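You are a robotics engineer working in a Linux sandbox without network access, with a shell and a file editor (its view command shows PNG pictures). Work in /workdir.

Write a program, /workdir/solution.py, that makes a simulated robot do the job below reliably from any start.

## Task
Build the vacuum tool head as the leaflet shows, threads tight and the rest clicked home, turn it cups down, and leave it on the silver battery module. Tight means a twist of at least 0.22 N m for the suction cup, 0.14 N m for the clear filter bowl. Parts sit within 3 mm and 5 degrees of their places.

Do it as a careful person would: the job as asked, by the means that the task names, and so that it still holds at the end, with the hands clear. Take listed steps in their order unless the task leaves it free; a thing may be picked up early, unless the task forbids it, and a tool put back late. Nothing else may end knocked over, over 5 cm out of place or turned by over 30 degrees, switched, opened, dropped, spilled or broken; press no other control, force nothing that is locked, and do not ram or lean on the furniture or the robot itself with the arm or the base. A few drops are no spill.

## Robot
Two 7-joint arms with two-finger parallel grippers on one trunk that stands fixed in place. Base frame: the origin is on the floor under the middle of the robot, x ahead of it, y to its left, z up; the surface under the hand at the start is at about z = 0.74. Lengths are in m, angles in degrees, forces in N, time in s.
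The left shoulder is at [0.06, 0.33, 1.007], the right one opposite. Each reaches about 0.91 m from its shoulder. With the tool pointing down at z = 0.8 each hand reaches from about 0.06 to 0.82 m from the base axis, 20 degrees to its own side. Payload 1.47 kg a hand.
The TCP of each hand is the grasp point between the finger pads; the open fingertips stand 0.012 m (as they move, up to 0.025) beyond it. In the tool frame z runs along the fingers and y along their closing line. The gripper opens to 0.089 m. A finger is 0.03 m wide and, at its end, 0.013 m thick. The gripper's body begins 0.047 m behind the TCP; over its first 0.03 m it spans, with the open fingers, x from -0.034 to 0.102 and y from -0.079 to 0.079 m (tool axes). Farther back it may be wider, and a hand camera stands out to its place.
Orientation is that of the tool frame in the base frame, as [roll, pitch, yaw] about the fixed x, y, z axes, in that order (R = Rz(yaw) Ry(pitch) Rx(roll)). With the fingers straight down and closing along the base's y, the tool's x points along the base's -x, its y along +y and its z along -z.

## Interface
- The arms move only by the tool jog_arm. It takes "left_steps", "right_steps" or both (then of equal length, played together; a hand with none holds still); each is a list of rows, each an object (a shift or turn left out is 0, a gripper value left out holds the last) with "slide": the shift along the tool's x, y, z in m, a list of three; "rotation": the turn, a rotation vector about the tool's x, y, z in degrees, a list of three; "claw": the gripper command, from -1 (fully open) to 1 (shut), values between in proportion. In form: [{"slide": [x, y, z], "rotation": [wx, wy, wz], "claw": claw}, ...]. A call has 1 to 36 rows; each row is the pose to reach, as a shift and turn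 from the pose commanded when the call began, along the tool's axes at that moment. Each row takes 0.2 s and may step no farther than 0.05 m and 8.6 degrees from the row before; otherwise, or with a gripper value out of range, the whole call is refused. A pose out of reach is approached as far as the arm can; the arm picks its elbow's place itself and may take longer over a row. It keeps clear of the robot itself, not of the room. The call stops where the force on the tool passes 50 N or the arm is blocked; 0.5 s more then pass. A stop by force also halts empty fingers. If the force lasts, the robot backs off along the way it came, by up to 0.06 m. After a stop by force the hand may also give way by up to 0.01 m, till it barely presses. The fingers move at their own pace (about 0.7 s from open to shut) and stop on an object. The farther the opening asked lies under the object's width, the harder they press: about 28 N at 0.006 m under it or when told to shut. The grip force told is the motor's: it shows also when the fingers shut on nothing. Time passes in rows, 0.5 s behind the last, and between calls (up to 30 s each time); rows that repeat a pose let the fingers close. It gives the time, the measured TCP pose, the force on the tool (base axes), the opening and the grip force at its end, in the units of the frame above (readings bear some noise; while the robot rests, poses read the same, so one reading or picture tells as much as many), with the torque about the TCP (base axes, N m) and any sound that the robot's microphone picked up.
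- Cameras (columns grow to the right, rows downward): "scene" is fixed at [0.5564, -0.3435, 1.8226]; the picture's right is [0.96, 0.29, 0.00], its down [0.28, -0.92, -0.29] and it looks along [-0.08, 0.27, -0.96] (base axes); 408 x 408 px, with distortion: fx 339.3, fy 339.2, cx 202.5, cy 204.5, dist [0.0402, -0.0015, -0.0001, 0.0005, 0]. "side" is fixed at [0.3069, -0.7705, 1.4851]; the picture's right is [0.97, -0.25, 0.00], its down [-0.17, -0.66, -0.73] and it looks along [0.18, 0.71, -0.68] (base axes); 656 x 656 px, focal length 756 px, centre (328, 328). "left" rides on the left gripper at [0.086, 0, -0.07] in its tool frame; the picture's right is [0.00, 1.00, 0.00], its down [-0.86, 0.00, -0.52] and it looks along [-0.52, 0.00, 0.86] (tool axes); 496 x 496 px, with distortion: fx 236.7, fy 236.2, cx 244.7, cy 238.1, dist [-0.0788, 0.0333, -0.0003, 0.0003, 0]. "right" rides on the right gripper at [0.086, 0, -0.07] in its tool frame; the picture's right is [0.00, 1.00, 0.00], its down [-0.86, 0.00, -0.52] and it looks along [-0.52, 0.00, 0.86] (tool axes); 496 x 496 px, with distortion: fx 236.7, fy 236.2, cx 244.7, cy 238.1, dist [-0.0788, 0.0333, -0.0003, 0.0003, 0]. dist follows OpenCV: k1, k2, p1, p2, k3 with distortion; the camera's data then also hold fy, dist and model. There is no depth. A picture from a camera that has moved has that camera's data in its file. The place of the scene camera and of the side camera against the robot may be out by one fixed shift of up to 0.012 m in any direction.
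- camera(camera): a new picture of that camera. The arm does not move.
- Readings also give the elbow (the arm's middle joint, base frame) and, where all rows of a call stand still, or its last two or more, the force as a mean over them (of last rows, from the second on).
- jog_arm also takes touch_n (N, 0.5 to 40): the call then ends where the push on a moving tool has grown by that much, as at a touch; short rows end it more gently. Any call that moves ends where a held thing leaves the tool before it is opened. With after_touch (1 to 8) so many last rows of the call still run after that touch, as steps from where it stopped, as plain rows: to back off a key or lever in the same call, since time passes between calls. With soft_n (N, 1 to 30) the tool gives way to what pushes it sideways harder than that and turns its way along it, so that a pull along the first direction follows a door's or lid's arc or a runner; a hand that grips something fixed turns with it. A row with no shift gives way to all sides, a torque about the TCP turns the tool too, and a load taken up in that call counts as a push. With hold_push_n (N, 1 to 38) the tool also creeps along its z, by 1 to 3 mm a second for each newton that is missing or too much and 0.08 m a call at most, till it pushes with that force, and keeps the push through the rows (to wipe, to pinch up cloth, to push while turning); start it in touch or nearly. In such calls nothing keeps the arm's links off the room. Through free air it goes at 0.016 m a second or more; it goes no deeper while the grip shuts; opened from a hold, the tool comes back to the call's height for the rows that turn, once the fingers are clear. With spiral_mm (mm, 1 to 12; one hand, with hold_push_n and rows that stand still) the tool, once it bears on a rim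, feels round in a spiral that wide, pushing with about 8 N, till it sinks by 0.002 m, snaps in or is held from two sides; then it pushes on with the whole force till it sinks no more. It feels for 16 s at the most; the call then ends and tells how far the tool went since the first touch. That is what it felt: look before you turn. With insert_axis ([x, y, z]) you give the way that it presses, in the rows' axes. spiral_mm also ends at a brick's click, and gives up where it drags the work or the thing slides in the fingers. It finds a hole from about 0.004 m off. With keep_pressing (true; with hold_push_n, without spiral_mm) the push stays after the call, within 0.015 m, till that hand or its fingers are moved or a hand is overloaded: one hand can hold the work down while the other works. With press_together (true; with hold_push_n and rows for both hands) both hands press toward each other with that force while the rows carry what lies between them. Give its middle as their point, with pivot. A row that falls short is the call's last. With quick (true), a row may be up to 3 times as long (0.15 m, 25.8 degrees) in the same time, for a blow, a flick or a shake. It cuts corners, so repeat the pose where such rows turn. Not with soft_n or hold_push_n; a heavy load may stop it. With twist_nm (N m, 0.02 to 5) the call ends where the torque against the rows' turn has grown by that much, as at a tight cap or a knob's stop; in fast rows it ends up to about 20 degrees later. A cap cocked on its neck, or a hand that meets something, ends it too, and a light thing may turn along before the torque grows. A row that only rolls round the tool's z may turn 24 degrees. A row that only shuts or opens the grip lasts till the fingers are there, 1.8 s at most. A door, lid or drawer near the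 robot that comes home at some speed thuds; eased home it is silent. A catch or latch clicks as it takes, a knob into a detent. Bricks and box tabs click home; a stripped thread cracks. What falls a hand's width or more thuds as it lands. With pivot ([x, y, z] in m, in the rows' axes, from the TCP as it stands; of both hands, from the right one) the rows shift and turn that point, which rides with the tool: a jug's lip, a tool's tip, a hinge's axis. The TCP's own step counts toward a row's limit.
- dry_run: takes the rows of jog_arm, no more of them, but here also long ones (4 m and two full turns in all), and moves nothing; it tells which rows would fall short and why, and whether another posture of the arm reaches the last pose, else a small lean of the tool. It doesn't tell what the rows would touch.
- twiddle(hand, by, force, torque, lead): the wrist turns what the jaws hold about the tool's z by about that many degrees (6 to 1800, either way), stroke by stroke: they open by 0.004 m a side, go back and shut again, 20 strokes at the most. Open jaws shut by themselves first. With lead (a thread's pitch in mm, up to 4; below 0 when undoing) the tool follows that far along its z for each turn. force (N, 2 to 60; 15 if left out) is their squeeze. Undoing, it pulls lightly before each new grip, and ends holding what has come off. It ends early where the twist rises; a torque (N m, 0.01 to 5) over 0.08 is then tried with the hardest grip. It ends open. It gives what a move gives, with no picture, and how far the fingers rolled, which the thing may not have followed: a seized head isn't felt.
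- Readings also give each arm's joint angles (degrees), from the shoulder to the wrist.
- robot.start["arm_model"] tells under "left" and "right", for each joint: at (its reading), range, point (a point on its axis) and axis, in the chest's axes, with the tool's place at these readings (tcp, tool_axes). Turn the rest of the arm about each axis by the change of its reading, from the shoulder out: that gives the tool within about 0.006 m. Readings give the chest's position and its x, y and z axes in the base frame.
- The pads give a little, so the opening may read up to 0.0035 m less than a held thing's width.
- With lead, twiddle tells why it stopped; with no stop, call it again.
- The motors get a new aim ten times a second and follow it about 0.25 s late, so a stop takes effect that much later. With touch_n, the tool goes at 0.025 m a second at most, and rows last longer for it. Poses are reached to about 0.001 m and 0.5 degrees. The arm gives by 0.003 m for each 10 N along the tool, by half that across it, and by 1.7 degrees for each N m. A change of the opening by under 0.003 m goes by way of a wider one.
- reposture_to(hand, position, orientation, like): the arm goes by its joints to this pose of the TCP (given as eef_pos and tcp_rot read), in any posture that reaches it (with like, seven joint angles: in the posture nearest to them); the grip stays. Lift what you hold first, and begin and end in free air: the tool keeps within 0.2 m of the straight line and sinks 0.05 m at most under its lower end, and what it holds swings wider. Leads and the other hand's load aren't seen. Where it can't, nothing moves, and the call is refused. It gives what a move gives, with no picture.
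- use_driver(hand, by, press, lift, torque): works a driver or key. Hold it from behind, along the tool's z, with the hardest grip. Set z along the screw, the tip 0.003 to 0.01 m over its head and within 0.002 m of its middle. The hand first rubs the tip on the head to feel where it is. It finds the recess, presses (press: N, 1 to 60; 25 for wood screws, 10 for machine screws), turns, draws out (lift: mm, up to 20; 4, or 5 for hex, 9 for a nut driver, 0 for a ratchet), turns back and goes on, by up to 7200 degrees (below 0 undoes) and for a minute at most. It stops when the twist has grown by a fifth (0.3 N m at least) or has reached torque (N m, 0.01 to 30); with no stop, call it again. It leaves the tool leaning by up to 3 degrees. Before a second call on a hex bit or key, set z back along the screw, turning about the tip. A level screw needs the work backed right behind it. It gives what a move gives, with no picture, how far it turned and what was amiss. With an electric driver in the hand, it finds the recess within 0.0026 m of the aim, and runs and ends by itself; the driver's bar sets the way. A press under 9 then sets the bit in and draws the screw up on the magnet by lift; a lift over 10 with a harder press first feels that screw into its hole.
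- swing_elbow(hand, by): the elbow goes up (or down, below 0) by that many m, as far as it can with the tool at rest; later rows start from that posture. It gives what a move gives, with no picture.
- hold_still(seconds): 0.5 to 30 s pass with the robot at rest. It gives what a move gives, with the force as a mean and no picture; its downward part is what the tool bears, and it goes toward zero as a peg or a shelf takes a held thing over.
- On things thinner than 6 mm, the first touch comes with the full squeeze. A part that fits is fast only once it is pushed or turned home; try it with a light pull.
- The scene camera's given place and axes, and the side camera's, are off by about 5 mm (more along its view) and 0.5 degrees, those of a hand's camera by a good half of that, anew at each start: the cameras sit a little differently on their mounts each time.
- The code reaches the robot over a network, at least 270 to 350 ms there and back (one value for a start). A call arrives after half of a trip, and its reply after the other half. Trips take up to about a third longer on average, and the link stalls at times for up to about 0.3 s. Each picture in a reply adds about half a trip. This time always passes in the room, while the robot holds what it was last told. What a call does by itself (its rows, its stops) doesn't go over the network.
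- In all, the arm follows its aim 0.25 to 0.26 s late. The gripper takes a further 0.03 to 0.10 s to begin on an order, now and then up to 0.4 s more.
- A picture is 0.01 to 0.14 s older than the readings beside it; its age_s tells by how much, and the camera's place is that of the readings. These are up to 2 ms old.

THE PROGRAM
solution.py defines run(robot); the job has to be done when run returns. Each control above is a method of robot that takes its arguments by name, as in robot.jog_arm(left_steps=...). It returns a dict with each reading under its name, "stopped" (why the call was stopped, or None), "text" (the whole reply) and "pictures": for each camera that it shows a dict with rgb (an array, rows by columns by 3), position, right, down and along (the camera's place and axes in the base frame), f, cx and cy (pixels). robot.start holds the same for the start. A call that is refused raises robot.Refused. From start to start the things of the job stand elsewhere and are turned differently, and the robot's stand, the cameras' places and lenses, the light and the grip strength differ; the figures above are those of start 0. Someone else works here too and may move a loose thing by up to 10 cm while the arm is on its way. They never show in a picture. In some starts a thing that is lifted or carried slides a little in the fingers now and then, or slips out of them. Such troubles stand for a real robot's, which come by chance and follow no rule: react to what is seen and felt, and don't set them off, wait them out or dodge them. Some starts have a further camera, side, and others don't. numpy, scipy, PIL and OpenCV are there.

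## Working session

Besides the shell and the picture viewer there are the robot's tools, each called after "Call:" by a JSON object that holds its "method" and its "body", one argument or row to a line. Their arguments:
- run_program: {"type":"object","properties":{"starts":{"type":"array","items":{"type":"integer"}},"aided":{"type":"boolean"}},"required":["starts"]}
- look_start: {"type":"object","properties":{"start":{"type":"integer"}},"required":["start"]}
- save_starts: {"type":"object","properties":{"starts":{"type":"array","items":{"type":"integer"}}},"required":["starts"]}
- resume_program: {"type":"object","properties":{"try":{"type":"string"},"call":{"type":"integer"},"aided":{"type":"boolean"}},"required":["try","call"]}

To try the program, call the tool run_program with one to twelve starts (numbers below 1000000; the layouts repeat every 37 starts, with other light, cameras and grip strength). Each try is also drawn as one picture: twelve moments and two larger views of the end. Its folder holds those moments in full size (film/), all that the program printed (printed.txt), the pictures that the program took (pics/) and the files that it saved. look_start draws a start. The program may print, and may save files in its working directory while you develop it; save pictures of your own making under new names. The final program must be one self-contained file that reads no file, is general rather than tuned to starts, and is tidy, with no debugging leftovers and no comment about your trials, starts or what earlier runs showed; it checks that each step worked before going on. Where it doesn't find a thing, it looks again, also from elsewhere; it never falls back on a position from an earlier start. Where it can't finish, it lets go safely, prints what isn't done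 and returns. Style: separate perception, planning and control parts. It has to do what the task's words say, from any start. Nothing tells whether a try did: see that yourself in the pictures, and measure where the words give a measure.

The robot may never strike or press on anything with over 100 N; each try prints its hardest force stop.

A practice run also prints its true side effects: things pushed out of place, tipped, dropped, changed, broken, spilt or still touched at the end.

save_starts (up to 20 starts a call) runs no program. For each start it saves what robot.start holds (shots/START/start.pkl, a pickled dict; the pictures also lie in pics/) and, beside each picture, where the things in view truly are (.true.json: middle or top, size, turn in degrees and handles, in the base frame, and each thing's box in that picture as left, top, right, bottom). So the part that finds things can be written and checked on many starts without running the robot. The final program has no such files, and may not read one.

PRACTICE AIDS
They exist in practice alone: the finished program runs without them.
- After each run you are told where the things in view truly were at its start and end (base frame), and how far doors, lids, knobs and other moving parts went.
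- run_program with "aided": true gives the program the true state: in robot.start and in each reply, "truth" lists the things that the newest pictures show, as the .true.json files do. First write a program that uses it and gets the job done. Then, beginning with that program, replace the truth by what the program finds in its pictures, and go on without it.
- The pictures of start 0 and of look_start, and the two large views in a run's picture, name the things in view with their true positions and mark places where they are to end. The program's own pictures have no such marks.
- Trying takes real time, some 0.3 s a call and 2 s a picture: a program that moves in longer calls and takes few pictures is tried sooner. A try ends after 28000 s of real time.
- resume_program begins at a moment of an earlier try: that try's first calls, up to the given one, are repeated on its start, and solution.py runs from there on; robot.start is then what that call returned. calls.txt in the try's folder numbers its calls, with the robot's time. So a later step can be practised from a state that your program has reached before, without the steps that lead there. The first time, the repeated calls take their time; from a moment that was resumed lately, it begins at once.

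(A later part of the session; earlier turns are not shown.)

```bash
cd /workdir && cat src/a_geometry.py src/b_*.py
```

```text
"""Builds the vacuum tool head from its loose parts and sets it, cups down, on the battery module.

Sections: geometry, what the things look like, perception, planning, control, and the job itself.
Lengths are in metres and angles in degrees; model dimensions are written in millimetres.
"""
from dataclasses import dataclass, field
from functools import cached_property, lru_cache
from itertools import cycle, product

import cv2
import numpy as np
from scipy.spatial.transform import Rotation

MM = 1e-3
BENCH_Z = 0.74
UP = np.array([0.0, 0.0, 1.0])


class Setback(Exception):
    """A step did not work out; it can be tried again after a new look."""


class Trouble(Exception):
    """The job cannot go on."""


# ======================================================================================
# Geometry
# ======================================================================================

def turn(axis, degrees):
    return Rotation.from_euler(axis, degrees, degrees=True).as_matrix()


def heading(vector):
    return float(np.degrees(np.arctan2(vector[1], vector[0])))


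def wrap(degrees):
    return (degrees + 180.0) % 360.0 - 180.0


def unit(vectors):
    return vectors / (np.linalg.norm(vectors, axis=-1, keepdims=True) + 1e-12)


def apart(a, b):
    """Horizontal distance between two points."""
    return float(np.hypot(a[0] - b[0], a[1] - b[1]))


class Pose:
    """A rigid placement: position p and rotation matrix R."""

    def __init__(self, p=(0, 0, 0), R=None):
        self.p = np.array(p, float)
        self.R = np.eye(3) if R is None else np.array(R, float)

    def __matmul__(self, other):
        return Pose(self.R @ other.p + self.p, self.R @ other.R)

    def __call__(self, points):
        return np.asarray(points, float) @ self.R.T + self.p

    def inverse(self):
        return Pose(-self.R.T @ self.p, self.R.T)

    def shifted(self, offset):
        return Pose(self.p + offset, self.R)

    def varied(self, change):
        """This pose shifted by change[:3] and turned about its origin by the vector change[3:] (rad)."""
        return Pose(self.p + change[:3], Rotation.from_rotvec(change[3:]).as_matrix() @ self.R)

    def change_to(self, other):
        return np.r_[other.p - self.p, Rotation.from_matrix(other.R @ self.R.T).as_rotvec()]

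    @property
    def yaw(self):
        return heading(self.R[:, 0])


def tool_yaw(pose):
    """The heading of the hand camera's side of a tool pose."""
    return heading(pose.R[:, 1]) + 90


def tool_pose(position, yaw, tilt=0.0):
    """Fingers down, hand camera toward yaw; a tilt swings the fingers toward the camera's side."""
    return Pose(position, turn("z", yaw) @ turn("y", -tilt) @ np.diag([1.0, -1.0, -1.0]))


class Round:
    """A cylinder or cone with its axis along z. Dimensions in millimetres."""

    def __init__(self, z0, z1, r0, r1=None, at=(0, 0), colours=(), rims=(0, 1)):
        self.z0, self.z1, self.r0 = z0 * MM, z1 * MM, r0 * MM
        self.r1 = self.r0 if r1 is None else r1 * MM
        self.centre = np.array(at, float) * MM
        self.colours, self.rims = colours, rims
        self.slope = (self.r1 - self.r0) / (self.z1 - self.z0)

    def surface(self, angle, share):
        z = share * (self.z1 - self.z0)
        radius = self.r0 + self.slope * z
        return np.c_[self.centre[0] + radius * np.cos(angle), self.centre[1] + radius * np.sin(angle), self.z0 + z]

    @cached_property
    def corners(self):
        angle = np.tile(np.linspace(0, 2 * np.pi, 20, endpoint=False), 2)
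        return self.surface(angle, np.repeat([0.0, 1.0], 20))

    def edges(self, eye, step):
        """Points on the rims and on the outline seen from eye, with the edge's direction at each."""
        points, ways = [np.zeros((0, 3))], [np.zeros((0, 3))]
        for end in self.rims:
            angle = np.linspace(0, 2 * np.pi, max(8, int(2 * np.pi * self.r1 / step)), endpoint=False)
            points.append(self.surface(angle, np.full(len(angle), float(end))))
            ways.append(np.c_[-np.sin(angle), np.cos(angle), 0 * angle])
        toward = eye[:2] - self.centre
        cosine = (self.r0 + self.slope * (eye[2] - self.z0)) / (np.hypot(*toward) + 1e-9)
        if abs(cosine) < 1:
            count = max(1, int((self.z1 - self.z0) / step))
            angle = np.radians(heading(toward)) + np.repeat([-1, 1], count) * np.arccos(cosine)
            points.append(self.surface(angle, np.tile((np.arange(count) + 0.5) / count, 2)))
            ways.append(unit(np.c_[self.slope * np.cos(angle), self.slope * np.sin(angle), np.ones(2 * count)]))
        return np.concatenate(points), np.concatenate(ways)

    def hides(self, eye, points, margin):
        """Which sight lines from the points to the eye cross this solid, grown by the margin."""
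        sight = eye - points
        rise = np.where(np.abs(sight[:, 2]) < 1e-9, 1e-9, sight[:, 2])
        ends = np.sort([(self.z0 - margin - points[:, 2]) / rise, (self.z1 + margin - points[:, 2]) / rise], axis=0)
        first, last = np.maximum(ends[0], 0), np.minimum(ends[1], 1)
        radius = self.r0 + margin + self.slope * (points[:, 2] - self.z0)
        offset = points[:, :2] - self.centre
        a = (sight[:, :2] ** 2).sum(1) - (self.slope * rise) ** 2
        b = (offset * sight[:, :2]).sum(1) - radius * self.slope * rise
        c = (offset ** 2).sum(1) - radius ** 2
        t = np.stack([first, last, np.clip(-b / np.where(a == 0, 1e-12, a), first, last)])
        return (first < last) & ((a * t * t + 2 * b * t + c).min(0) < 0)

    def distance(self, points):
        radial = np.linalg.norm(points[:, :2] - self.centre, axis=1) - max(self.r0, self.r1)
        axial = np.maximum(self.z0 - points[:, 2], points[:, 2] - self.z1)
        return signed_length(np.c_[radial, axial])


class Block:
    """A box along the axes. Dimensions in millimetres; if outlined, its top's edges are used in fits."""

    def __init__(self, low, high, outlined=False):
        self.low, self.high = np.minimum(low, high) * MM, np.maximum(low, high) * MM
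        self.outlined, self.colours = outlined, ()

    @cached_property
    def corners(self):
        return self.filled(np.inf)

    def filled(self, step):
        axes = [np.linspace(a, b, 2 + int((b - a) / step)) for a, b in zip(self.low, self.high)]
        return np.stack(np.meshgrid(*axes), -1).reshape(-1, 3)

    def edges(self, eye, step):
        points, ways = [np.zeros((0, 3))], [np.zeros((0, 3))]
        for axis in (0, 1) if self.outlined else ():
            along = np.arange(self.low[axis] + step, self.high[axis], 1.5 * step)
            for side in (self.low, self.high):
                line = np.tile([side[0], side[1], self.high[2]], (len(along), 1))
                line[:, axis] = along
                points.append(line)
                ways.append(np.tile(np.eye(3)[axis], (len(along), 1)))
        return np.concatenate(points), np.concatenate(ways)

    def hides(self, eye, points, margin):
        sight = eye - points
        sight = np.where(np.abs(sight) < 1e-9, 1e-9, sight)
        a, b = (self.low - margin - points) / sight, (self.high + margin - points) / sight
        return np.maximum(np.minimum(a, b).max(1), 0) < np.minimum(np.maximum(a, b).min(1), 1)

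    def distance(self, points):
        return signed_length(np.maximum(self.low - points, points - self.high))


def signed_length(excess):
    return np.linalg.norm(np.maximum(excess, 0), axis=1) + np.minimum(excess.max(1), 0)


@dataclass
class Body:
    """Solids at a pose."""
    solids: list
    pose: Pose

    def hides(self, eye, points, margin):
        back = self.pose.inverse()
        eye, points = back(eye), back(points)
        return np.any([solid.hides(eye, points, margin) for solid in self.solids], axis=0)

    @cached_property
    def corners(self):
        return self.pose(np.concatenate([solid.corners for solid in self.solids]))

    def distance(self, points):
        points = self.pose.inverse()(points)
        return np.min([solid.distance(points) for solid in self.solids], axis=0)


# ======================================================================================
# What the things look like
# ======================================================================================

OTHER, BENCH, BLACK, GREY, WHITE, METAL, RED, ORANGE, YELLOW, BLUE, UNSEEN = range(11)


@dataclass(eq=False)
class Kind:
    """A kind of part, standing on z = 0 the way it goes onto the turned-over frame."""
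    name: str
    colour: int         # the colour that it is found by
    solids: list
    height: float
    width: float        # where the fingers hold it
    grip: float         # height of the fingertips over its foot when it is held
    clicks: bool = False
    torque: float = 0   # the least twist of a tight thread; 0 if it is not screwed
    pitch: float = 0
    leans: tuple = (90, 180)    # how far from upright it can come to rest when it has fallen

    @property
    def radius(self):
        return max(max(solid.r0, solid.r1) for solid in self.solids)


def bore(z, radius):
    """The mouth of a bore in an end face."""
    return Round(z - 0.01, z + 0.01, radius, rims=(1,))


FILTER = Kind("white filter", WHITE, [Round(0, 23.3, 9.2, colours=(WHITE, GREY)), bore(0, 4.4), bore(23.3, 4.4)],
              0.024, 0.018, 0.006, leans=(90,))
BOWL = Kind("clear filter bowl", BLUE,
            [Round(0, 8, 16.8, colours=(BLUE,)), Round(8, 36.6, 16.3, colours=(BLUE,), rims=(1,)), bore(0, 13)],
            0.038, 0.032, 0.014, torque=0.14, pitch=1.5 * MM)
EJECTOR = Kind("yellow ejector", YELLOW,
               [Round(0, 24.6, 9.5, colours=(YELLOW,)), Round(24.6, 34.2, 3.7)],
               0.035, 0.019, 0.008, clicks=True, leans=(90,))
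SILENCER = Kind("black silencer", BLACK, [Round(0, 22.3, 8.85, colours=(BLACK,)), bore(0, 4.4)],
                0.024, 0.018, 0.006, clicks=True)
SENSOR = Kind("orange tipped sensor", ORANGE,
              [Round(0, 22.2, 7.8, rims=(0,)), Round(22.2, 34.9, 7.8, colours=(ORANGE,))],
              0.036, 0.016, 0.016, clicks=True)
SPACER = Kind("red spacer", RED, [Round(0, 39.6, 9.8, colours=(RED,)), bore(0, 5.2), bore(39.6, 5.2)],
              0.040, 0.020, 0.016, leans=(90,))
CUP = Kind("suction cup", BLACK,
           [Round(0, 13, 12.1, rims=(0,)), Round(13, 18, 13.7, 18.2, colours=(BLACK,), rims=(1,)),
            Round(18, 23.3, 18.2, 16.8, colours=(BLACK,), rims=()),
            Round(23.3, 35.6, 16.8, 20, colours=(BLACK,), rims=(1,))],
           0.036, 0.040, 0.014, torque=0.22, pitch=1.25 * MM, leans=(73, 83, 180))
KINDS = (CUP, BOWL, SPACER, EJECTOR, SENSOR, FILTER, SILENCER)
HEAD_BY_BOWL = Kind("tool head", BLUE, BOWL.solids, BOWL.height, BOWL.width, BOWL.grip)
FLANGE = Kind("tool head", ORANGE, [Round(0, 20, 21.3, colours=(ORANGE,))], 0.02, 0.044, 0.004)

# The frame lies turned over: z = 0 is the bench and x runs from the filter's end to the ejector's.
PLATE_TOP = 27
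HEAD_HEIGHT = 0.103
STUDS = [(x, y) for x in (-82, 82) for y in (-34, 34)]
RINGS = [(9, -37), (9, 37)]
FRAME = ([Block((-99.5, -48.4, 20), (99.5, 48.4, 26.4), outlined=True), Block((-68, -45, 0), (68, 45, 20)),
          Round(26.4, 32.1, 11.3, at=(-26, 0)), Round(32.1, 46.5, 3.7, at=(-26, 0)), Round(26.4, 37.8, 4.8, at=(36, 0))]
         + [Round(26.4, 37, 11.3, at=at) for at in RINGS] + [Round(26.4, 74.6, 3.8, at=at) for at in STUDS])

# The head's top side, cups down: z = 0 is the top of the rails, with the flange between them.
HEAD_TOP = [Block((-99.5, -48.4, -26.4), (99.5, 48.4, -23), outlined=True), Round(-23, -3, 21.3, rims=(1,)),
            Block((-72, -46, -20), (72, -24, 0)), Block((-72, 24, -20), (72, 46, 0))]
TURNED_OVER = Pose(R=turn("x", 180))

MODULE_HEIGHT = 0.097
MODULE = [Block((-125, -75, 0), (125, 75, 97), outlined=True), Block((-140, -75, 0), (140, 75, 94)),
          Block((-158, -92, 0), (158, 92, 30))]


@dataclass(eq=False)
class Seat:
    """A place on the frame. Heights of the part's foot, in millimetres: mouth is where it meets what
    it goes onto, home is where it ends, and a screwed part first comes to rest higher by its thread."""
    kind: Kind
    at: tuple
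    mouth: float
    home: float
    thread: float = 0
    height: float = None    # where its part is now; None while the seat is empty
    tight: bool = False

    def point(self, height):
        return np.array([*self.at, height]) * MM


def leaflet_seats():
    """The seats in the leaflet's order."""
    return ([Seat(FILTER, (-26, 0), 48, 34), Seat(BOWL, (-26, 0), 58, PLATE_TOP, thread=4.6),
             Seat(EJECTOR, (36, 0), 39, PLATE_TOP), Seat(SILENCER, (36, 0), 62, 53)]
            + [Seat(SENSOR, at, 38, PLATE_TOP) for at in RINGS] + [Seat(SPACER, at, 76, PLATE_TOP) for at in STUDS]
            + [Seat(CUP, at, 76, 67, thread=5) for at in STUDS])


FULL_OPENING = 0.089
FINGER_HALF_WIDTH = 0.015


def fingertip(opening):
    """How far the fingertips stand beyond the TCP; they swing on links 55 mm long."""
    return 0.025 - 0.055 + np.sqrt(0.055 ** 2 - (opening / 2 - 0.0085) ** 2)


def gripper_solids(opening):
    """Fingers and links, then palm, wrist and camera, in the tool frame."""
    gap, tip = opening / 2 / MM, fingertip(opening) / MM
    solids = []
    for side in (-1, 1):
        solids += [Block((-15.5, side * gap, tip - 42), (15.5, side * (gap + 13), tip)),
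                   Block((-15.5, side * gap, -50), (15.5, side * (gap + 27), tip - 36))]
    span = max(gap + 35, 58)
    return solids + [Block((-20, -span, -90), (20, span, -47)), Block((-36, -48, -170), (36, 48, -47)),
                     Block((-78, -25, -170), (-36, 25, -100)), Block((64, -24, -100), (110, 24, -47)),
                     Block((-48, -48, -300), (48, 48, -170))]
```

```bash
cd /workdir && cat src/c_perception.py
```

```text
# ======================================================================================
# Perception
# ======================================================================================

BENCH_RGB = np.array([70.0, 105.0, 105.0])
CAMERA_IN_TOOL = Pose((0.086, 0, -0.07), np.array([[0, 1, 0], [-0.8564, 0, -0.5163], [-0.5163, 0, 0.8564]]).T)


def bench_colour(rgb):
    """The bench's colour in this picture, which sets the white balance; None if little of it shows."""
    pixels = rgb[::2, ::2].reshape(-1, 3).astype(np.float32)
    r, g, b = pixels.T
    teal = (g > 1.18 * r) & (b > 1.1 * r) & (b < 1.2 * g) & (g > 35)
    if teal.sum() < 800:
        return None
    pixels = pixels[teal]
    return np.median(pixels[pixels[:, 1] >= np.percentile(pixels[:, 1], 30)], axis=0)


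def colour_labels(balanced):
    r, g, b = cv2.GaussianBlur(balanced, (0, 0), 0.7).transpose(2, 0, 1) + 6
    redness, blueness = r / g, b / g
    plain = (blueness > 0.8) & (blueness < 1.16) & (redness < 1.25)
    rules = [((redness > 1.6) & (blueness > np.where(redness > 2.9, 0.6, 0.76)) & (r > 28), RED),
             ((redness > 1.4) & (blueness <= 0.76) & (r > 70), ORANGE),
             ((redness > 0.85) & (redness <= 1.4) & (blueness < 0.68) & (g > 60), YELLOW),
             ((blueness >= 1.16) & (redness < 1.0) & (b > 55), BLUE),
             ((g < 48) | (plain & (redness > 0.8) & (g < 84)), BLACK),
             (plain & (redness <= 0.8), BENCH),
             (plain & (g > 125), WHITE),
             (plain, GREY)]
    return np.select([rule for rule, _ in rules], [label for _, label in rules], OTHER).astype(np.uint8)


class View:
    """A hand camera's picture. The camera's true place is its stated one times its mount."""

    def __init__(self, picture, mount, balance, opening):
        self.mount = mount
        axes = np.array([picture["right"], picture["down"], picture["along"]]).T
        self.stated = Pose(picture["position"], Rotation.from_matrix(axes).as_matrix())
        self.focal = np.array([picture["f"], picture.get("fy", picture["f"])])
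        self.centre = np.array([picture["cx"], picture["cy"]])
        self.distortion = np.array(picture.get("dist", np.zeros(5)), float)
        self.image = (picture["rgb"] * (BENCH_RGB / balance)).astype(np.float32)
        self.labels = colour_labels(self.image)
        self.glare = picture["rgb"].max(2) > 245
        self.tool = self.stated @ CAMERA_IN_TOOL.inverse()
        self.gripper = Body(gripper_solids(opening)[:6], self.tool)

    @property
    def pose(self):
        return self.stated @ self.mount.pose

    def lens(self, seen):
        """Pixels of points given in the camera's frame."""
        flat = np.clip(seen[..., :2] / np.maximum(seen[..., 2:], 1e-3), -3, 3)
        x, y = flat[..., 0], flat[..., 1]
        r = x * x + y * y
        k1, k2, p1, p2, k3 = self.distortion
        radial = 1 + r * (k1 + r * (k2 + r * k3))
        bent = np.stack([x * radial + 2 * p1 * x * y + p2 * (r + 2 * x * x),
                         y * radial + p1 * (r + 2 * y * y) + 2 * p2 * x * y], -1)
        return bent * self.focal + self.centre

    def project(self, points):
        return self.lens(self.pose.inverse()(points))

    def on_level(self, pixel, z):
        """The point at height z that a pixel shows; None if its ray does not go down."""
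        flat = (np.array(pixel, float) - self.centre) / self.focal
        flat = cv2.undistortPoints(flat.reshape(1, 1, 2), np.eye(3), self.distortion).ravel()
        pose = self.pose
        ray = pose.R @ np.r_[flat, 1]
        return pose.p + ray * (z - pose.p[2]) / ray[2] if ray[2] < -0.2 else None

    def inside(self, pixels, border=0):
        size = np.array(self.labels.shape[::-1])
        return ((pixels >= border) & (pixels <= size - 1 - border)).all(-1)

    def shows(self, points, blockers=(), margin=MM):
        """Which points are in the picture and hidden neither by the hand nor by the blockers."""
        pixels = self.project(points)
        free, eye = self.inside(pixels, 4), self.pose.p
        free[free] = ~self.gripper.hides(eye, points[free], margin)
        for body in blockers:
            outline = self.project(body.corners)
            near = free & ((pixels > outline.min(0) - 6) & (pixels < outline.max(0) + 6)).all(1)
            if near.any():
                free[near] = ~body.hides(eye, points[near], margin)
        return free

    def labels_at(self, points):
        pixels = np.rint(self.project(points)).astype(int)
        within = self.inside(pixels)
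        found = np.full(within.shape, UNSEEN, np.uint8)
        found[within] = self.labels[pixels[within][:, 1], pixels[within][:, 0]]
        return found

    def paint(self, canvas, body, grow=0, by_solid=False):
        """Draws the body's solids on a canvas of the picture's size, the far ones first."""
        eye = self.pose.p
        outlines = [body.pose(solid.corners) for solid in body.solids]
        for index in np.argsort([-np.linalg.norm(points.mean(0) - eye) for points in outlines]):
            hull = cv2.convexHull(np.rint(self.project(outlines[index]) * 16).astype(np.int32))
            cv2.fillConvexPoly(canvas, hull, int(index) + 1 if by_solid else 1, shift=4)
            if grow:
                cv2.polylines(canvas, [hull], True, 1, thickness=2 * grow, shift=4)
        return canvas

    def masked_labels(self, blockers):
        """The colour labels, with what the hand and the blockers cover marked as unseen."""
        covered = np.zeros_like(self.labels)
        for body in [self.gripper, *blockers]:
            self.paint(covered, body, grow=2)
        return np.where(covered > 0, UNSEEN, self.labels)

    def metal_apart(self, labels):
        """The labels with the pale ones sorted into the cold white of metal and the warm white of plastic."""
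        _, g, b = cv2.GaussianBlur(self.image, (0, 0), 1.0).transpose(2, 0, 1) + 6
        pale = np.where((b > 0.972 * g) | self.glare, METAL, WHITE).astype(np.uint8)
        return np.where(np.isin(labels, (GREY, WHITE)), pale, labels)


@dataclass
class Mount:
    """How a camera sits off its stated place, in its own frame."""
    pose: Pose = field(default_factory=Pose)


# -------------------------------------------------------------------- fitting models to edges

def visible_edges(view, bodies, blockers, step):
    """The edges of the bodies that the view should show, as points and directions in the base frame."""
    eye = view.pose.p
    points, ways = [], []
    for body in bodies:
        local_eye = body.pose.inverse()(eye)
        for solid in body.solids:
            some_points, some_ways = solid.edges(local_eye, step)
            points.append(body.pose(some_points))
            ways.append(some_ways @ body.pose.R.T)
    points, ways = np.concatenate(points), np.concatenate(ways)
    keep = view.shows(points, blockers)
    for body in bodies:
        keep[keep] = ~body.hides(eye, points[keep], -0.2 * MM)
    return points[keep], ways[keep]


def find_edges(view, points, ways, reach):
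    """Searches across each model edge for the picture's edge: its pixel, the normal, and a weight."""
    pixels = view.project(points)
    along = unit(view.project(points + ways * 0.2 * MM) - pixels)
    normal = np.c_[along[:, 1], -along[:, 0]]
    offsets = np.arange(-reach - 1, reach + 1.01, 0.25)
    line = pixels[:, None] + normal[:, None] * offsets[None, :, None]
    profile = sum(cv2.remap(view.image, (line + along[:, None] * k).astype(np.float32), None, cv2.INTER_CUBIC,
                            borderMode=cv2.BORDER_REPLICATE) for k in (-1, 0, 1)) / 3
    slope, offsets = np.linalg.norm(profile[:, 4:] - profile[:, :-4], axis=2), offsets[2:-2]
    before, here, after = slope[:, :-2], slope[:, 1:-1], slope[:, 2:]
    peaks = here * ((here >= before) & (here > after))
    best = np.arange(len(points)), (peaks * np.exp(-(offsets[1:-1] / reach) ** 2)).argmax(1)
    bend = np.minimum(before[best] - 2 * here[best] + after[best], -1e-6)
    offset = offsets[1:-1][best[1]] + 0.25 * np.clip(0.5 * (before[best] - after[best]) / bend, -1, 1)
    return pixels + normal * offset[:, None], normal, np.clip((peaks[best] - 4) / 14, 0, 1)


@dataclass
class Fit:
    pose: Pose
    support: float      # the share of the model's visible edge that the pictures bear out
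    count: int          # how many edge points were in view


SLIDING = np.diag([0.03, 0.03, 0, 0, 0, 0])[:2]
SEATED = np.diag([0.0005, 0.0005, 0.005, 0, 0, 0])[:3]
PLANAR = np.diag([0.03, 0.03, 0, 0, 0, 0.3])[[0, 1, 5]]
TUMBLING = np.diag([0.03, 0.03, 0.005, 0.2, 0.2, 0.3])
SWAYING = np.diag([0.01, 0.01, 0.01, 0.05, 0.05, 0.05])
MOUNT_PLAY = np.diag([0.004, 0.004, 0.008, 0.006, 0.006, 0.006])


def fit_model(views, bodies_at, start, freedom, reaches, blockers=(), step=2 * MM, free_mount=False):
    """Moves a model till its edges lie on those of the pictures.

    bodies_at gives the model's bodies at a pose. Each row of freedom is a change of pose by one
    standard deviation. reaches are the search widths in pixels, one for each round. With free_mount
    the mount that the views share is fitted too, and is left as fitted.
    """
    mount = views[0].mount
    first_mount, split = mount.pose, len(freedom)
    x = np.zeros(split + 6 * free_mount)

    def poses(x):
        return start.varied(x[:split] @ freedom), first_mount.varied(x[split:] @ MOUNT_PLAY) if free_mount else None

    def misses(x):
        pose, mounted = poses(x)
        return np.concatenate([
            ((view.lens(((view.stated @ (mounted or view.mount.pose)).inverse() @ pose)(points)) - pixels) * normal).sum(1)
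            for view, points, pixels, normal, _ in edges])

    for reach in reaches:
        pose, edges = poses(x)[0], []
        for view in views:
            points, ways = visible_edges(view, bodies_at(pose), blockers, step)
            if len(points):
                edges.append((view, pose.inverse()(points), *find_edges(view, points, ways, reach)))
        if not edges:
            return Fit(start, 0.0, 0)
        strength = np.concatenate([edge[4] for edge in edges])
        miss = misses(x)
        slopes = np.array([(misses(x + 1e-4 * axis) - miss) / 1e-4 for axis in np.eye(len(x))]).T
        change = np.zeros(len(x))
        for scale in (reach / 2, reach / 3, reach / 4, reach / 4):
            weight = strength / (1 + ((miss + slopes @ change) / scale) ** 2) ** 2
            change = -np.linalg.solve(slopes.T @ (slopes * weight[:, None]) + np.eye(len(x)),
                                      slopes.T @ (miss * weight) + x)
        x = x + change
        if free_mount:
            mount.pose = poses(x)[1]
    support = float(np.mean((np.abs(misses(x)) < 0.8) * np.minimum(2 * strength, 1)))
    return Fit(poses(x)[0], support, len(strength))


# -------------------------------------------------------------------- the frame and the module

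class Grid:
    """Square cells over the part of the room that the arms work in."""
    CELL = 0.005
    LOW, HIGH = np.array([0.2, -0.7]), np.array([1.05, 0.75])

    @classmethod
    def points(cls, z):
        x, y = (np.arange(low, high, cls.CELL) for low, high in zip(cls.LOW, cls.HIGH))
        return np.stack(np.broadcast_arrays(x[:, None], y[None, :], z), -1)

    @classmethod
    def labels(cls, view, z):
        """The view's colour labels laid on the level z."""
        pixels = view.project(cls.points(z)).astype(np.float32)
        return cv2.remap(view.masked_labels(()), pixels, None, cv2.INTER_NEAREST, borderValue=UNSEEN)


def find_rectangles(views, z, half_size, band, count):
    """Likely poses of a pale rectangle at height z with bare bench in a band around it."""
    laid = np.array([Grid.labels(view, z) for view in views])
    seen = np.maximum((laid != UNSEEN).sum(0), 1)
    bench = ((laid == BENCH).sum(0) / seen).astype(np.float32)
    pale = (np.isin(laid, (GREY, WHITE)).sum(0) / seen).astype(np.float32)
    radius = int((np.hypot(*half_size) + band[1]) / Grid.CELL) + 1
    offsets = np.stack(np.mgrid[-radius:radius + 1, -radius:radius + 1], -1) * Grid.CELL
    yaws, scores = np.arange(0, 180, 5), []
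    for yaw in yaws:
        beyond = (np.abs(offsets @ turn("z", yaw)[:2, :2]) - half_size).max(-1)
        within, around = (beyond < 0).astype(np.float32), ((beyond > band[0]) & (beyond < band[1])).astype(np.float32)
        scores.append(cv2.filter2D(pale - bench, -1, within / within.sum(), borderType=cv2.BORDER_CONSTANT)
                      + cv2.filter2D(bench - pale / 2, -1, around / around.sum(), borderType=cv2.BORDER_CONSTANT))
    best, best_yaw = np.max(scores, axis=0), yaws[np.argmax(scores, axis=0)]
    places, found = Grid.points(BENCH_Z), []
    for _ in range(count):
        cell = np.unravel_index(best.argmax(), best.shape)
        found.append(Pose(places[cell], turn("z", best_yaw[cell])))
        best[np.linalg.norm(places - places[cell], axis=-1) < 0.06] = -np.inf
    return found


def search_frame(views, frame_at):
    """The frame's pose from wide views, or None."""
    fits = [fit_model(views, frame_at, Pose(guess.p, guess.R @ turn("z", flip)), PLANAR, (6, 4, 3, 2), step=3 * MM)
            for guess in find_rectangles(views, BENCH_Z + 0.026, (0.1, 0.049), (0.003, 0.02), 3) for flip in (0, 180)]

    def merit(fit):
        dark = [solid.surface(np.arange(12) * np.pi / 6, np.full(12, 0.7)) for solid in FRAME[5:7]]
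        labels = np.concatenate([view.labels_at(fit.pose(np.concatenate(dark))) for view in views])
        return fit.support + 0.3 * np.mean(labels == BLACK) if fit.count > 80 else 0

    best = max(fits, key=merit)
    return best.pose if merit(best) > 0.4 else None


def search_module(views):
    """The battery module's pose from wide views, or None."""
    fits = [fit_model(views, lambda pose: [Body(MODULE, pose)], guess, PLANAR, (8, 5, 3, 2), step=3 * MM)
            for guess in find_rectangles(views, BENCH_Z + MODULE_HEIGHT, (0.125, 0.075), (0.004, 0.05), 2)]
    best = max(fits, key=lambda fit: fit.support * (fit.count > 80))
    return best.pose if best.support > 0.35 else None


def fit_head(views, frame, freedom=SWAYING):
    """Fits the head's top side near a pose of the frame; the fit's pose is the frame's too."""
    fits = [fit_model(views, lambda pose: [Body(HEAD_TOP, pose @ TURNED_OVER)], frame, freedom, reaches)
            for reaches in ((5, 4, 2.5, 1.5), (16, 12, 8, 6, 4, 2.5, 1.5))]
    return max(fits, key=lambda fit: fit.support * (fit.count > 80))


def search_head(views):
    """The frame's pose if the head stands cups down on the bench or on the module; else None."""
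    fits = []
    for level in (BENCH_Z + HEAD_HEIGHT, BENCH_Z + HEAD_HEIGHT + MODULE_HEIGHT):
        places = []
        for _, _, place in PartFinder(views, (), Ground(level - 0.015)).patches(FLANGE):
            if all(apart(place, other) > 0.01 for other in places):
                places.append(np.r_[place[:2], level])
        fits += [fit_head(views, Pose(place, turn("z", yaw)) @ TURNED_OVER, PLANAR)
                 for place, yaw in product(places, range(0, 180, 15))]
    best = max(fits, key=lambda fit: fit.support, default=None)
    return best.pose if best and best.support > 0.55 else None


def calibrate(views, frame_at, frame_pose):
    """Fits a hand camera's mount and the frame's pose together, from views around the frame."""
    return fit_model(views, frame_at, frame_pose, PLANAR, (12, 9, 6, 4, 3, 2, 1.5, 1.5), free_mount=True)


# -------------------------------------------------------------------- loose parts

@dataclass
class Ground:
    """A level that parts rest on, and its colours."""
    level: float
    colours: tuple = ()


ON_BENCH = Ground(BENCH_Z, (BENCH,))
ON_PLATE = Ground(BENCH_Z + PLATE_TOP * MM, (METAL, BENCH))


@dataclass(eq=False)
class Part:
    kind: Kind
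    pose: Pose
    score: float = 1.0      # how well its colours and edges agree with the pictures
    evidence: float = 0.0   # edge points that the pictures bear out, less those that they do not

    @cached_property
    def body(self):
        return Body(self.kind.solids, self.pose)

    @property
    def middle(self):
        return self.pose(UP * self.kind.height / 2)

    @property
    def lowest(self):
        return self.body.corners[:, 2].min()

    @property
    def upright(self):
        return self.pose.R[2, 2] > 0.95

    @property
    def inverted(self):
        return self.pose.R[2, 2] < -0.9

    @property
    def ground(self):
        return ON_PLATE if self.lowest > BENCH_Z + 0.018 else ON_BENCH


def resting(kind, place, lean, yaw):
    """A part resting with its middle over the place, its axis leaning from upright toward the yaw."""
    part = Part(kind, Pose(place, turn("z", yaw) @ turn("y", lean)))
    return Part(kind, part.pose.shifted(place - np.r_[part.middle[:2], part.lowest]))


def colour_match(view, labels, part, ground_colours):
    """How well the part's colours and outline agree with the labels; None if it is mostly unseen."""
    if not view.inside(view.project(part.middle), 3):
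        return None
    drawn = view.paint(np.zeros_like(labels), part.body, by_solid=True)
    left, top, width, height = cv2.boundingRect(drawn)
    pad = 3 + max(width, height) // 5
    window = np.s_[max(top - pad, 0):top + height + pad, max(left - pad, 0):left + width + pad]
    drawn, labels = drawn[window], labels[window]
    depth = cv2.distanceTransform((drawn > 0).astype(np.uint8), cv2.DIST_L2, 3)
    beyond = cv2.distanceTransform((drawn == 0).astype(np.uint8), cv2.DIST_L2, 3)
    seen = labels != UNSEEN
    coloured, right = np.zeros_like(seen), np.zeros_like(seen)
    for index, solid in enumerate(part.kind.solids):
        if solid.colours:
            coloured |= (drawn == index + 1) & (depth > 1.5)
            right |= (drawn == index + 1) & np.isin(labels, solid.colours)
    around = (beyond > 1) & (beyond < pad) & seen
    if (coloured & seen).sum() < max(6, 0.6 * coloured.sum()) or around.sum() < 10:
        return None
    spill = np.mean(labels[around] == part.kind.colour)
    ground = np.mean(np.isin(labels[around], ground_colours))
    return right[coloured & seen].mean() * max(1 - 1.5 * spill, 0) * min(1, 0.3 + 2 * ground)


class PartFinder:
    """Finds loose parts on one level in a set of views, leaving out what the blockers cover."""

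    def __init__(self, views, blockers, ground):
        self.views, self.blockers, self.ground = views, blockers, ground
        self.labels = [view.masked_labels(blockers) for view in views]
        if METAL in ground.colours:
            self.labels = [view.metal_apart(labels) for view, labels in zip(views, self.labels)]

    def score(self, part):
        matches = [colour_match(view, labels, part, self.ground.colours) for view, labels in zip(self.views, self.labels)]
        matches = sorted((match for match in matches if match is not None), reverse=True)
        if not matches:
            return 0.0
        return float(np.mean(matches[:max(2, len(matches) - 1)])) * (0.9 if len(matches) == 1 < len(self.views) else 1)

    def is_gone(self, part):
        """Whether some view shows bare bench where the part should be."""
        for view, labels in zip(self.views, self.labels):
            if view.inside(view.project(part.middle), 10):
                if np.mean(labels[view.paint(np.zeros_like(labels), part.body) > 0] == BENCH) > 0.7:
                    return True
        return False

    def refine(self, part, freedom=None):
        if freedom is None:
            freedom = SLIDING if abs(part.pose.R[2, 2]) > 0.95 else PLANAR
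        views = [view for view in self.views if view.inside(view.project(part.middle), 3)]
        if not views:
            return Part(part.kind, part.pose, 0.0)
        to_middle = Pose(UP * part.kind.height / 2)
        fit = fit_model(views, lambda pose: [Body(part.kind.solids, pose @ to_middle.inverse())], part.pose @ to_middle,
                        freedom, (4, 2.5, 1.5), self.blockers, step=1.5 * MM)
        fitted = Part(part.kind, fit.pose @ to_middle.inverse(), evidence=fit.count * (2 * fit.support - 1))
        fitted.score = self.score(fitted) * min(1, 0.2 + fit.support)
        return fitted

    def pinpoint(self, part):
        """The part's exact place, if it is within about a centimetre of where it is thought to be."""
        offsets = [np.array([x, y, 0]) * 0.004 for x, y in product(range(-2, 3), repeat=2) if abs(x * y) < 4]
        return likeliest([self.refine(Part(part.kind, part.pose.shifted(offset))) for offset in offsets])

    def patches(self, kind):
        """The views and centre pixels of the patches that have the kind's colour and about its size."""
        for view, labels in zip(self.views, self.labels):
            mask = cv2.morphologyEx((labels == kind.colour).astype(np.uint8), cv2.MORPH_OPEN, np.ones((2, 2)))
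            _, _, stats, centres = cv2.connectedComponentsWithStats(mask)
            for area, centre in zip(stats[1:, cv2.CC_STAT_AREA], centres[1:]):
                place = view.on_level(centre, self.ground.level + kind.height / 2)
                if place is None or (place[:2] < Grid.LOW).any() or (place[:2] > Grid.HIGH).any():
                    continue
                disc = np.pi * (kind.radius * view.focal[0] / np.linalg.norm(place - view.pose.p)) ** 2
                if 0.35 * disc < area < 10 * disc:
                    yield view, centre, place

    def guesses(self, kind, view, pixel, lean):
        """The likelier ways for a part to rest at that lean with its colour at the pixel."""
        coloured = [solid for solid in kind.solids if kind.colour in solid.colours]
        middle, top = (coloured[0].z0 + coloured[-1].z1) / 2, coloured[-1].z1
        guesses = []
        for yaw, height in product(range(0, 360, 20), [middle]) if lean % 180 else product([0], [middle, top]):
            pose = resting(kind, UP * self.ground.level, lean, yaw).pose
            patch = pose(UP * height)
            guess = Part(kind, pose.shifted(view.on_level(pixel, patch[2]) - patch))
            guess.score = self.score(guess)
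            guesses.append(guess)
        guesses.sort(key=lambda guess: -guess.score)
        return [guess for guess in guesses[:6] if guess.score > max(0.2, 0.8 * guesses[0].score)]

    def find(self, kind, leans, where, least):
        """The parts of the kind that rest at one of the leans, in places that pass the test where."""
        found = []
        for view, pixel, place in self.patches(kind):
            if where(place) and all(apart(place, part.middle) > 0.012 or part.score < 0.7 for part in found):
                fitted = [self.refine(guess) for lean in leans for guess in self.guesses(kind, view, pixel, lean)]
                if fitted and likeliest(fitted).score > least:
                    found.append(likeliest(fitted))
        return distinct(found)


def likeliest(parts):
    """Of readings of one thing that agree about equally well, the one that explains the most edges."""
    best = max(part.score for part in parts)
    return max((part for part in parts if part.score >= 0.88 * best), key=lambda part: part.evidence)


def overlap(part, other):
    return apart(part.middle, other.middle) < 0.8 * (part.kind.radius + other.kind.radius)


def distinct(parts):
    """Of parts that claim the same place, keeps the likeliest; the surest come first."""
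    kept = []
    while parts:
        surest = max(parts, key=lambda part: part.score)
        kept.append(likeliest([part for part in parts if overlap(part, surest)]))
        parts = [part for part in parts if not overlap(part, surest)]
    return kept


def fit_in_hand(view, kind, held):
    """Fits a held part's pose in the tool frame. It can slide and turn only along the pads."""
    x, y, z = view.tool.R.T
    freedom = np.array([[*x * MM, 0, 0, 0], [*y * 0.5 * MM, 0, 0, 0], [*z * 3 * MM, 0, 0, 0], [0, 0, 0, *y * 0.03]])
    fits = [fit_model([view], lambda pose: [Body(kind.solids, pose)], (view.tool @ held).shifted(-UP * sag * MM),
                      freedom, (4, 3, 2, 1.5, 1.5), step=MM) for sag in (0, 4, 8)]
    best = max(fits, key=lambda fit: fit.support)
    return Fit(view.tool.inverse() @ best.pose, best.support, best.count)


# -------------------------------------------------------------------- the bench and the leaflet

class Bench:
    """The cells that some view shows as bare bench, and how far each cell lies from the bench's edge."""

    def __init__(self, views):
        self.bare = np.any([Grid.labels(view, BENCH_Z) == BENCH for view in views], axis=0)
        wide = cv2.morphologyEx(self.bare.astype(np.uint8), cv2.MORPH_OPEN, np.ones((5, 5)))
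        _, patches, stats, _ = cv2.connectedComponentsWithStats(wide)
        largest = patches == 1 + stats[1:, cv2.CC_STAT_AREA].argmax()
        top = cv2.fillConvexPoly(np.zeros_like(wide), cv2.convexHull(cv2.findNonZero(largest.astype(np.uint8))), 1)
        self.margins = cv2.distanceTransform(np.pad(top, 1), cv2.DIST_L2, 3)[1:-1, 1:-1] * Grid.CELL

    def margin(self, points):
        cells = np.clip(np.rint((points[..., :2] - Grid.LOW) / Grid.CELL), 0, np.array(self.bare.shape) - 1).astype(int)
        return self.margins[cells[..., 0], cells[..., 1]]


def search_leaflet(views, bench, others):
    """The leaflet's stand as a slab leaning back from its front edge; None if it does not show."""
    places = Grid.points(BENCH_Z)
    pale = np.any([np.isin(Grid.labels(view, BENCH_Z), (GREY, WHITE)) for view in views], axis=0) & ~bench
    for body in others:
        pale &= body.distance(places.reshape(-1, 3) + UP * 0.02).reshape(pale.shape) > 0.03
    pale = cv2.morphologyEx(pale.astype(np.uint8), cv2.MORPH_OPEN, np.ones((9, 9))) > 0
    front = pale[8:] & ~pale[7:-1] & bench[6:-2] & bench[:-8]
    front &= (bench[::-1].cumsum(0)[::-1].max(1) > 0)[8:, None]
    columns = np.flatnonzero(front.any(0))
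    edge = places[8 + front.argmax(0)[columns], columns, :2]
    best = np.zeros((0, 2))
    for yaw in range(-30, 31):
        depth = edge @ turn("z", yaw)[:2, 0]
        together = np.abs(depth[:, None] - depth) < Grid.CELL
        if len(edge) and together.sum(1).max() > len(best):
            best, best_yaw = edge[together[together.sum(1).argmax()]], yaw
    if len(best) < 40:
        return None
    half = np.ptp(best[:, 1]) / 2 / MM + 10
    middle = np.r_[(best.min(0) + best.max(0)) / 2, BENCH_Z]
    return Body([Block((0, -half, 0), (100, half, 305))], Pose(middle, turn("z", best_yaw) @ turn("y", 29)))
```

```bash
cd /workdir && cat src/d_planning.py
```

```text
# ======================================================================================
# Planning
# ======================================================================================

ARM_LENGTH, WRIST_LENGTH, WRIST_OFFSET = 0.649, 0.247, 0.076
SWINGS = np.arange(-150, 151, 10)   # how far the camera may turn from pointing away from the shoulder
TRAVEL_Z = BENCH_Z + 0.17
HOVER = 0.05
CARRY_Z = BENCH_Z + 0.06                    # the underside of a carried part stays over any other loose part
HANDOVER_Z = BENCH_Z + 0.25
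PICK_PLAY, RELEASE_PLAY = 0.016, 0.012      # how much wider than a part the fingers open
TIGHT_PLAY, BRUSH = 0.006, 0.003            # in a tight spot they open less, and may brush past things
PAD_INSET = 0.008                           # from the fingertips to where the pads should bear


# -------------------------------------------------------------------- reach and room

def spare_reach(shoulder, pose):
    """How much farther the arm could stretch at this tool pose."""
    axis, outward = pose.R[:, 2], pose.p - shoulder
    wrist = pose.p - WRIST_LENGTH * axis - WRIST_OFFSET * unit(outward - axis * (outward @ axis))
    return ARM_LENGTH - float(np.linalg.norm(wrist - shoulder))


def overhead(pose):
    return pose.shifted(UP * max(TRAVEL_Z - pose.p[2], 0))


def in_reach(shoulder, pose, spare=0.01):
    """Whether the arm reaches the pose and the travelling height over it, without folding up."""
    return (min(spare_reach(shoulder, pose), spare_reach(shoulder, overhead(pose))) > spare
            and apart(pose.p - WRIST_LENGTH * pose.R[:, 2], shoulder) > 0.19)


def drawn_in(shoulder, pose):
    """The pose, drawn toward the shoulder as far as the arm needs."""
    return pose.shifted(unit((shoulder - pose.p) * [1, 1, 0]) * 1.1 * max(0.005 - spare_reach(shoulder, pose), 0))


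@lru_cache
def hand_points(opening):
    solids = gripper_solids(opening)
    return np.concatenate([solid.filled(0.007 if index < 4 else 0.016) for index, solid in enumerate(solids)])


def clearance(tool, opening, obstacles, load=None):
    """The least distance, up to 20 mm, between the obstacles and the hand with its load at this pose."""
    points = tool(hand_points(opening))
    points = points if load is None else np.r_[points, load.body.corners]
    least = points[:, 2].min() - BENCH_Z + 0.01
    for body in obstacles:
        near = points[((points > body.corners.min(0) - 0.02) & (points < body.corners.max(0) + 0.02)).all(1)]
        least = min(least, body.distance(near).min() if len(near) else 0.02)
    return least


def yaws_at(hand, point):
    return heading(point - hand.shoulder) + SWINGS


def effort(hand, pose, opening, obstacles, least_room=MM):
    """What a tool pose costs: more if it is turned, tilted or tight, and without end if it will not do."""
    swing = abs(hand.swing_of(pose))
    if swing > SWINGS[-1] + 5 or not in_reach(hand.shoulder, pose):
        return np.inf
    room = clearance(pose, opening, obstacles)
    tilt = np.degrees(np.arccos(np.clip(-pose.R[2, 2], -1, 1)))
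    return swing / 400 + tilt / 40 + 1.5 * max(1 - room / 0.012, 0) ** 2 if room > least_room else np.inf


@dataclass
class Approach:
    """A tool pose at which a hand can get at the work."""
    hand: object
    pose: Pose
    cost: float

    def resembles(self, other):
        change = self.pose.change_to(other.pose)
        return self.hand is other.hand and np.linalg.norm(change[:3]) < 0.02 and np.linalg.norm(change[3:]) < 0.6


def approaches(hand, poses, opening, obstacles, least_room=MM):
    return [Approach(hand, pose, effort(hand, pose, opening, obstacles, least_room)) for pose in poses]


def skimming(route, grip, obstacles):
    """The route lowered till hand and part pass just over the things, so that a part that slips does not fall far."""
    sinks = []
    for pose in route:
        depths = np.arange(grip.part_at(pose).lowest - CARRY_Z, 0, -0.01)
        lowered = ((depth, pose.shifted(-UP * depth)) for depth in depths)
        sinks.append(next((depth for depth, tool in lowered
                           if clearance(tool, grip.width, obstacles, grip.part_at(tool)) > 0.017), 0))
    rows_apart = np.abs(np.subtract.outer(range(len(route)), range(len(route))))
    sinks = (sinks + 0.025 * np.maximum(rows_apart - 1, 0)).min(1)
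    return [pose.shifted(-UP * sink) for pose, sink in zip(route, sinks)]


def free_spots(bench, obstacles, near, wanted_room):
    """Places on the bench with room around them, the roomy ones near the given point first."""
    spots = Grid.points(BENCH_Z)[::5, ::5][(bench.bare & (bench.margins > 0.05))[::5, ::5]]
    room = np.min([body.distance(spots + UP * 0.02) for body in obstacles], axis=0)
    cost = np.linalg.norm(spots - near, axis=1) + 4 * np.maximum(wanted_room - np.minimum(room, bench.margin(spots)), 0)
    return [spots[index] for index in np.argsort(cost) if room[index] > 0.035]


def stud_reach(frame, hands):
    """The spare reach of the nearer arm over the frame's farthest stud."""
    poses = [overhead(tool_pose(frame(np.array([x, y, 0]) * MM), 0)) for x, y in STUDS]
    return min(max(spare_reach(hand.shoulder, pose) for hand in hands) for pose in poses)


def handier_place(frame, hands, bench, obstacles):
    """The nearest pose that the frame can be slid to where all studs are well in reach; None if there is none."""
    underside = frame(FRAME[0].filled(0.01))
    shifts = [np.array([x, y, 0]) * 0.01 for x, y in product(range(-12, 1), range(-12, 13))]
    for shift in sorted(shifts, key=np.linalg.norm):
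        swept = np.concatenate([underside + shift * share for share in (0.33, 0.67, 1)])
        if (stud_reach(frame.shifted(shift), hands) > 0.04 and bench.margin(underside + shift).min() > 0.01
                and min(body.distance(swept).min() for body in obstacles) > 0.02):
            return frame.shifted(shift)
    return None


def handover_point(bench):
    """A point in front of the robot that is well over the bench."""
    points = np.array([(x, 0.05, HANDOVER_Z) for x in np.arange(0.42, 0.59, 0.02)])
    return points[np.minimum(bench.margin(points), 0.16).argmax()]


# -------------------------------------------------------------------- picking

@dataclass
class Pick(Approach):
    """A grasp of a part that is so wide there. The footing is the plane that it will be put down on."""
    opening: float
    part: Part
    width: float
    footing: Pose


def fingers_around(hand, poses, width, obstacles):
    """What it costs to get the fingers around something at these poses, and their opening for it."""
    for surcharge, (play, room) in enumerate(((PICK_PLAY, MM), (TIGHT_PLAY, MM), (TIGHT_PLAY, -BRUSH))):
        cost = max(effort(hand, pose, width + play, obstacles, room) for pose in poses)
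        if cost < np.inf:
            break
    return cost + 2 * surcharge, width + play


def grasp_pose(kind, foot, yaw, tilt=0.0):
    """The tool pose that holds an upright part, its lowest finger corner staying over the part's foot."""
    cos, sin = np.cos(np.radians(tilt)), abs(np.sin(np.radians(tilt)))
    height = foot[2] + PAD_INSET * cos + max(kind.grip, 0.004 + FINGER_HALF_WIDTH * sin)
    pads = tool_pose((foot[0], foot[1], height), yaw, tilt)
    return pads.shifted(-pads.R[:, 2] * (fingertip(kind.width) - PAD_INSET))


def upright_picks(part, hand, obstacles, tilts):
    kind, foot = part.kind, part.pose.p
    for tilt, yaw in product(tilts, yaws_at(hand, foot)):
        pose = grasp_pose(kind, foot, yaw, tilt)
        cost, opening = fingers_around(hand, [pose], kind.width, obstacles)
        yield Pick(hand, pose, cost + apart(hand.pose.p, foot), opening, part, kind.width, Pose(foot, turn("z", yaw)))


def fallen_pick(part, hand, obstacles, axes, up, width, aside=0.0):
    """The grasp with these tool axes, for putting the part down with the direction up turned upward."""
    kind, (across, closing, along) = part.kind, axes.T
    waist = part.pose(UP * kind.height * 0.75) if kind is CUP and not part.inverted else part.middle
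    tips = waist + along * PAD_INSET + np.cross(closing, UP) * aside
    foot = (part.body.corners @ up).min()
    for direction, floor in ((UP, max(part.ground.level + 0.002, waist[2] - 0.012)), (up, foot + 0.002)):
        lowest = tips @ direction - FINGER_HALF_WIDTH * abs(across @ direction)
        tips = tips + direction * max(floor - lowest, 0)
    pose = Pose(tips - along * fingertip(width), axes)
    footing = Pose(part.middle + up * (foot - part.middle @ up), np.c_[np.cross(up, closing), -closing, up])
    cost, opening = fingers_around(hand, [pose, pose.shifted(UP * 0.012)], width, obstacles)
    return Pick(hand, pose, cost + abs(aside) * 40 + apart(hand.shoulder, waist), opening, part, width, footing)


def righting_picks(part, hand, obstacles):
    """Grasps that lean so far over a lying part that the hand can stand it up; one that is
    upside down they turn onto its side."""
    axis = part.pose.R[:, 2]
    for yaw in yaws_at(hand, part.middle)[::3] if part.inverted else [heading(-axis)]:
        up = -turn("z", yaw)[:, 0] if part.inverted else axis
        axes = tool_pose(part.middle, yaw, min(15 + np.degrees(np.arccos(up[2])) / 2, 65)).R
        pick = fallen_pick(part, hand, obstacles, axes, up, part.kind.width)
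        if abs(hand.swing_of(pick.pose)) < 70 and pick.cost < 3:
            yield pick


def shifting_picks(part, hand, obstacles):
    """Grasps for moving a fallen part, as it lies, to a better place: across its axis or by its ends."""
    kind, axis = part.kind, part.pose.R[:, 2]
    grasps = [(yaw, kind.width) for yaw in yaws_at(hand, part.middle)[::2]]
    if not part.inverted:
        grasps = [(heading(axis) + side, kind.width) for side in (0, 180)]
        grasps += [(heading(axis) + side, kind.height) for side in (90, -90) if abs(axis[2]) < 0.3]
    for (yaw, width), tilt, aside in product(grasps, (-20, 0, 20, 40), (-0.009, 0, 0.009)):
        yield fallen_pick(part, hand, obstacles, tool_pose(part.middle, yaw, tilt).R, UP, width, aside)


# -------------------------------------------------------------------- turning

def longest_arc(free):
    """The longest run of SWINGS that are free, as (highest, lowest); tightening goes from the first to the second."""
    best, first = (0, 0), None
    for swing, is_free in zip(SWINGS, free):
        first = (swing if first is None else first) if is_free else None
        if is_free and swing - first > best[0] - best[1]:
            best = (swing, first)
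    return best


def turning_poses(hand, part, obstacles):
    """The hand's poses around the part at each of the SWINGS, and which of them are free."""
    poses = [grasp_pose(part.kind, part.pose.p, yaw) for yaw in yaws_at(hand, part.pose.p)]
    free = [clearance(pose, part.kind.width + RELEASE_PLAY, obstacles) > 0.003 for pose in poses]
    return poses, np.array(free) & in_reach(hand.shoulder, poses[0], 0.002)


@dataclass
class Stroke(Approach):
    """A hand at the start of its arc around a part."""
    arc: tuple


def stroke(hand, part, free):
    """The longest stroke through the free swings; the shorter it is, the more it costs."""
    arc = longest_arc(free)
    pose = grasp_pose(part.kind, part.pose.p, heading(part.pose.p - hand.shoulder) + arc[0])
    return Stroke(hand, pose, -min(arc[0] - arc[1], 170) / 100 if arc[0] - arc[1] >= 40 else np.inf, arc)


def lone_strokes(part, hands, obstacles):
    for hand in hands:
        way = stroke(hand, part, turning_poses(hand, part, obstacles)[1])
        way.cost += 2 * apart(hand.pose.p, part.pose.p)
        yield way


def arms_apart(one, pose, other, other_pose):
    """The least horizontal distance between the lines from two wrists to their shoulders."""
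    shares = np.linspace(0, 1, 20)[:, None]
    a, b = (((tool.p - WRIST_LENGTH * tool.R[:, 2]) * (1 - shares) + hand.shoulder * shares)[:, :2]
            for hand, tool in ((one, pose), (other, other_pose)))
    return np.linalg.norm(a[:, None] - b, axis=2).min()


@dataclass
class Hold(Approach):
    """A hand on a part of the frame, and the stroke that this leaves to the other hand."""
    stroke: Stroke


def holds(part, anchors, hands, obstacles):
    """The ways to hold one of the anchors while the other hand turns the part."""
    for turner, holder in (hands, hands[::-1]):
        poses, free = turning_poses(turner, part, obstacles)
        swept = np.concatenate([pose(hand_points(part.kind.width + RELEASE_PLAY)[::3]) for pose in poses])
        for anchor, tilt, swing in product(anchors if free.any() else (), (0, 25, 40, 55), range(-90, 91, 30)):
            opening = anchor.kind.width + PICK_PLAY
            pose = grasp_pose(anchor.kind, anchor.pose.p, heading(anchor.pose.p - holder.shoulder) + swing, tilt)
            between = arms_apart(turner, poses[0], holder, pose)
            room = clearance(pose, opening, obstacles) if between > 0.15 and in_reach(holder.shoulder, pose, 0.015) else 0
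            if room > 0.004:
                gaps = Body(gripper_solids(opening), pose).distance(swept).reshape(len(poses), -1).min(1)
                turning = stroke(turner, part, free & (gaps > 0.03))
                cost = turning.cost - 4 * min(between, 0.25) - 50 * min(room, 0.007) + abs(swing) / 400 + tilt / 200
                yield Hold(holder, pose, cost, turning)
```

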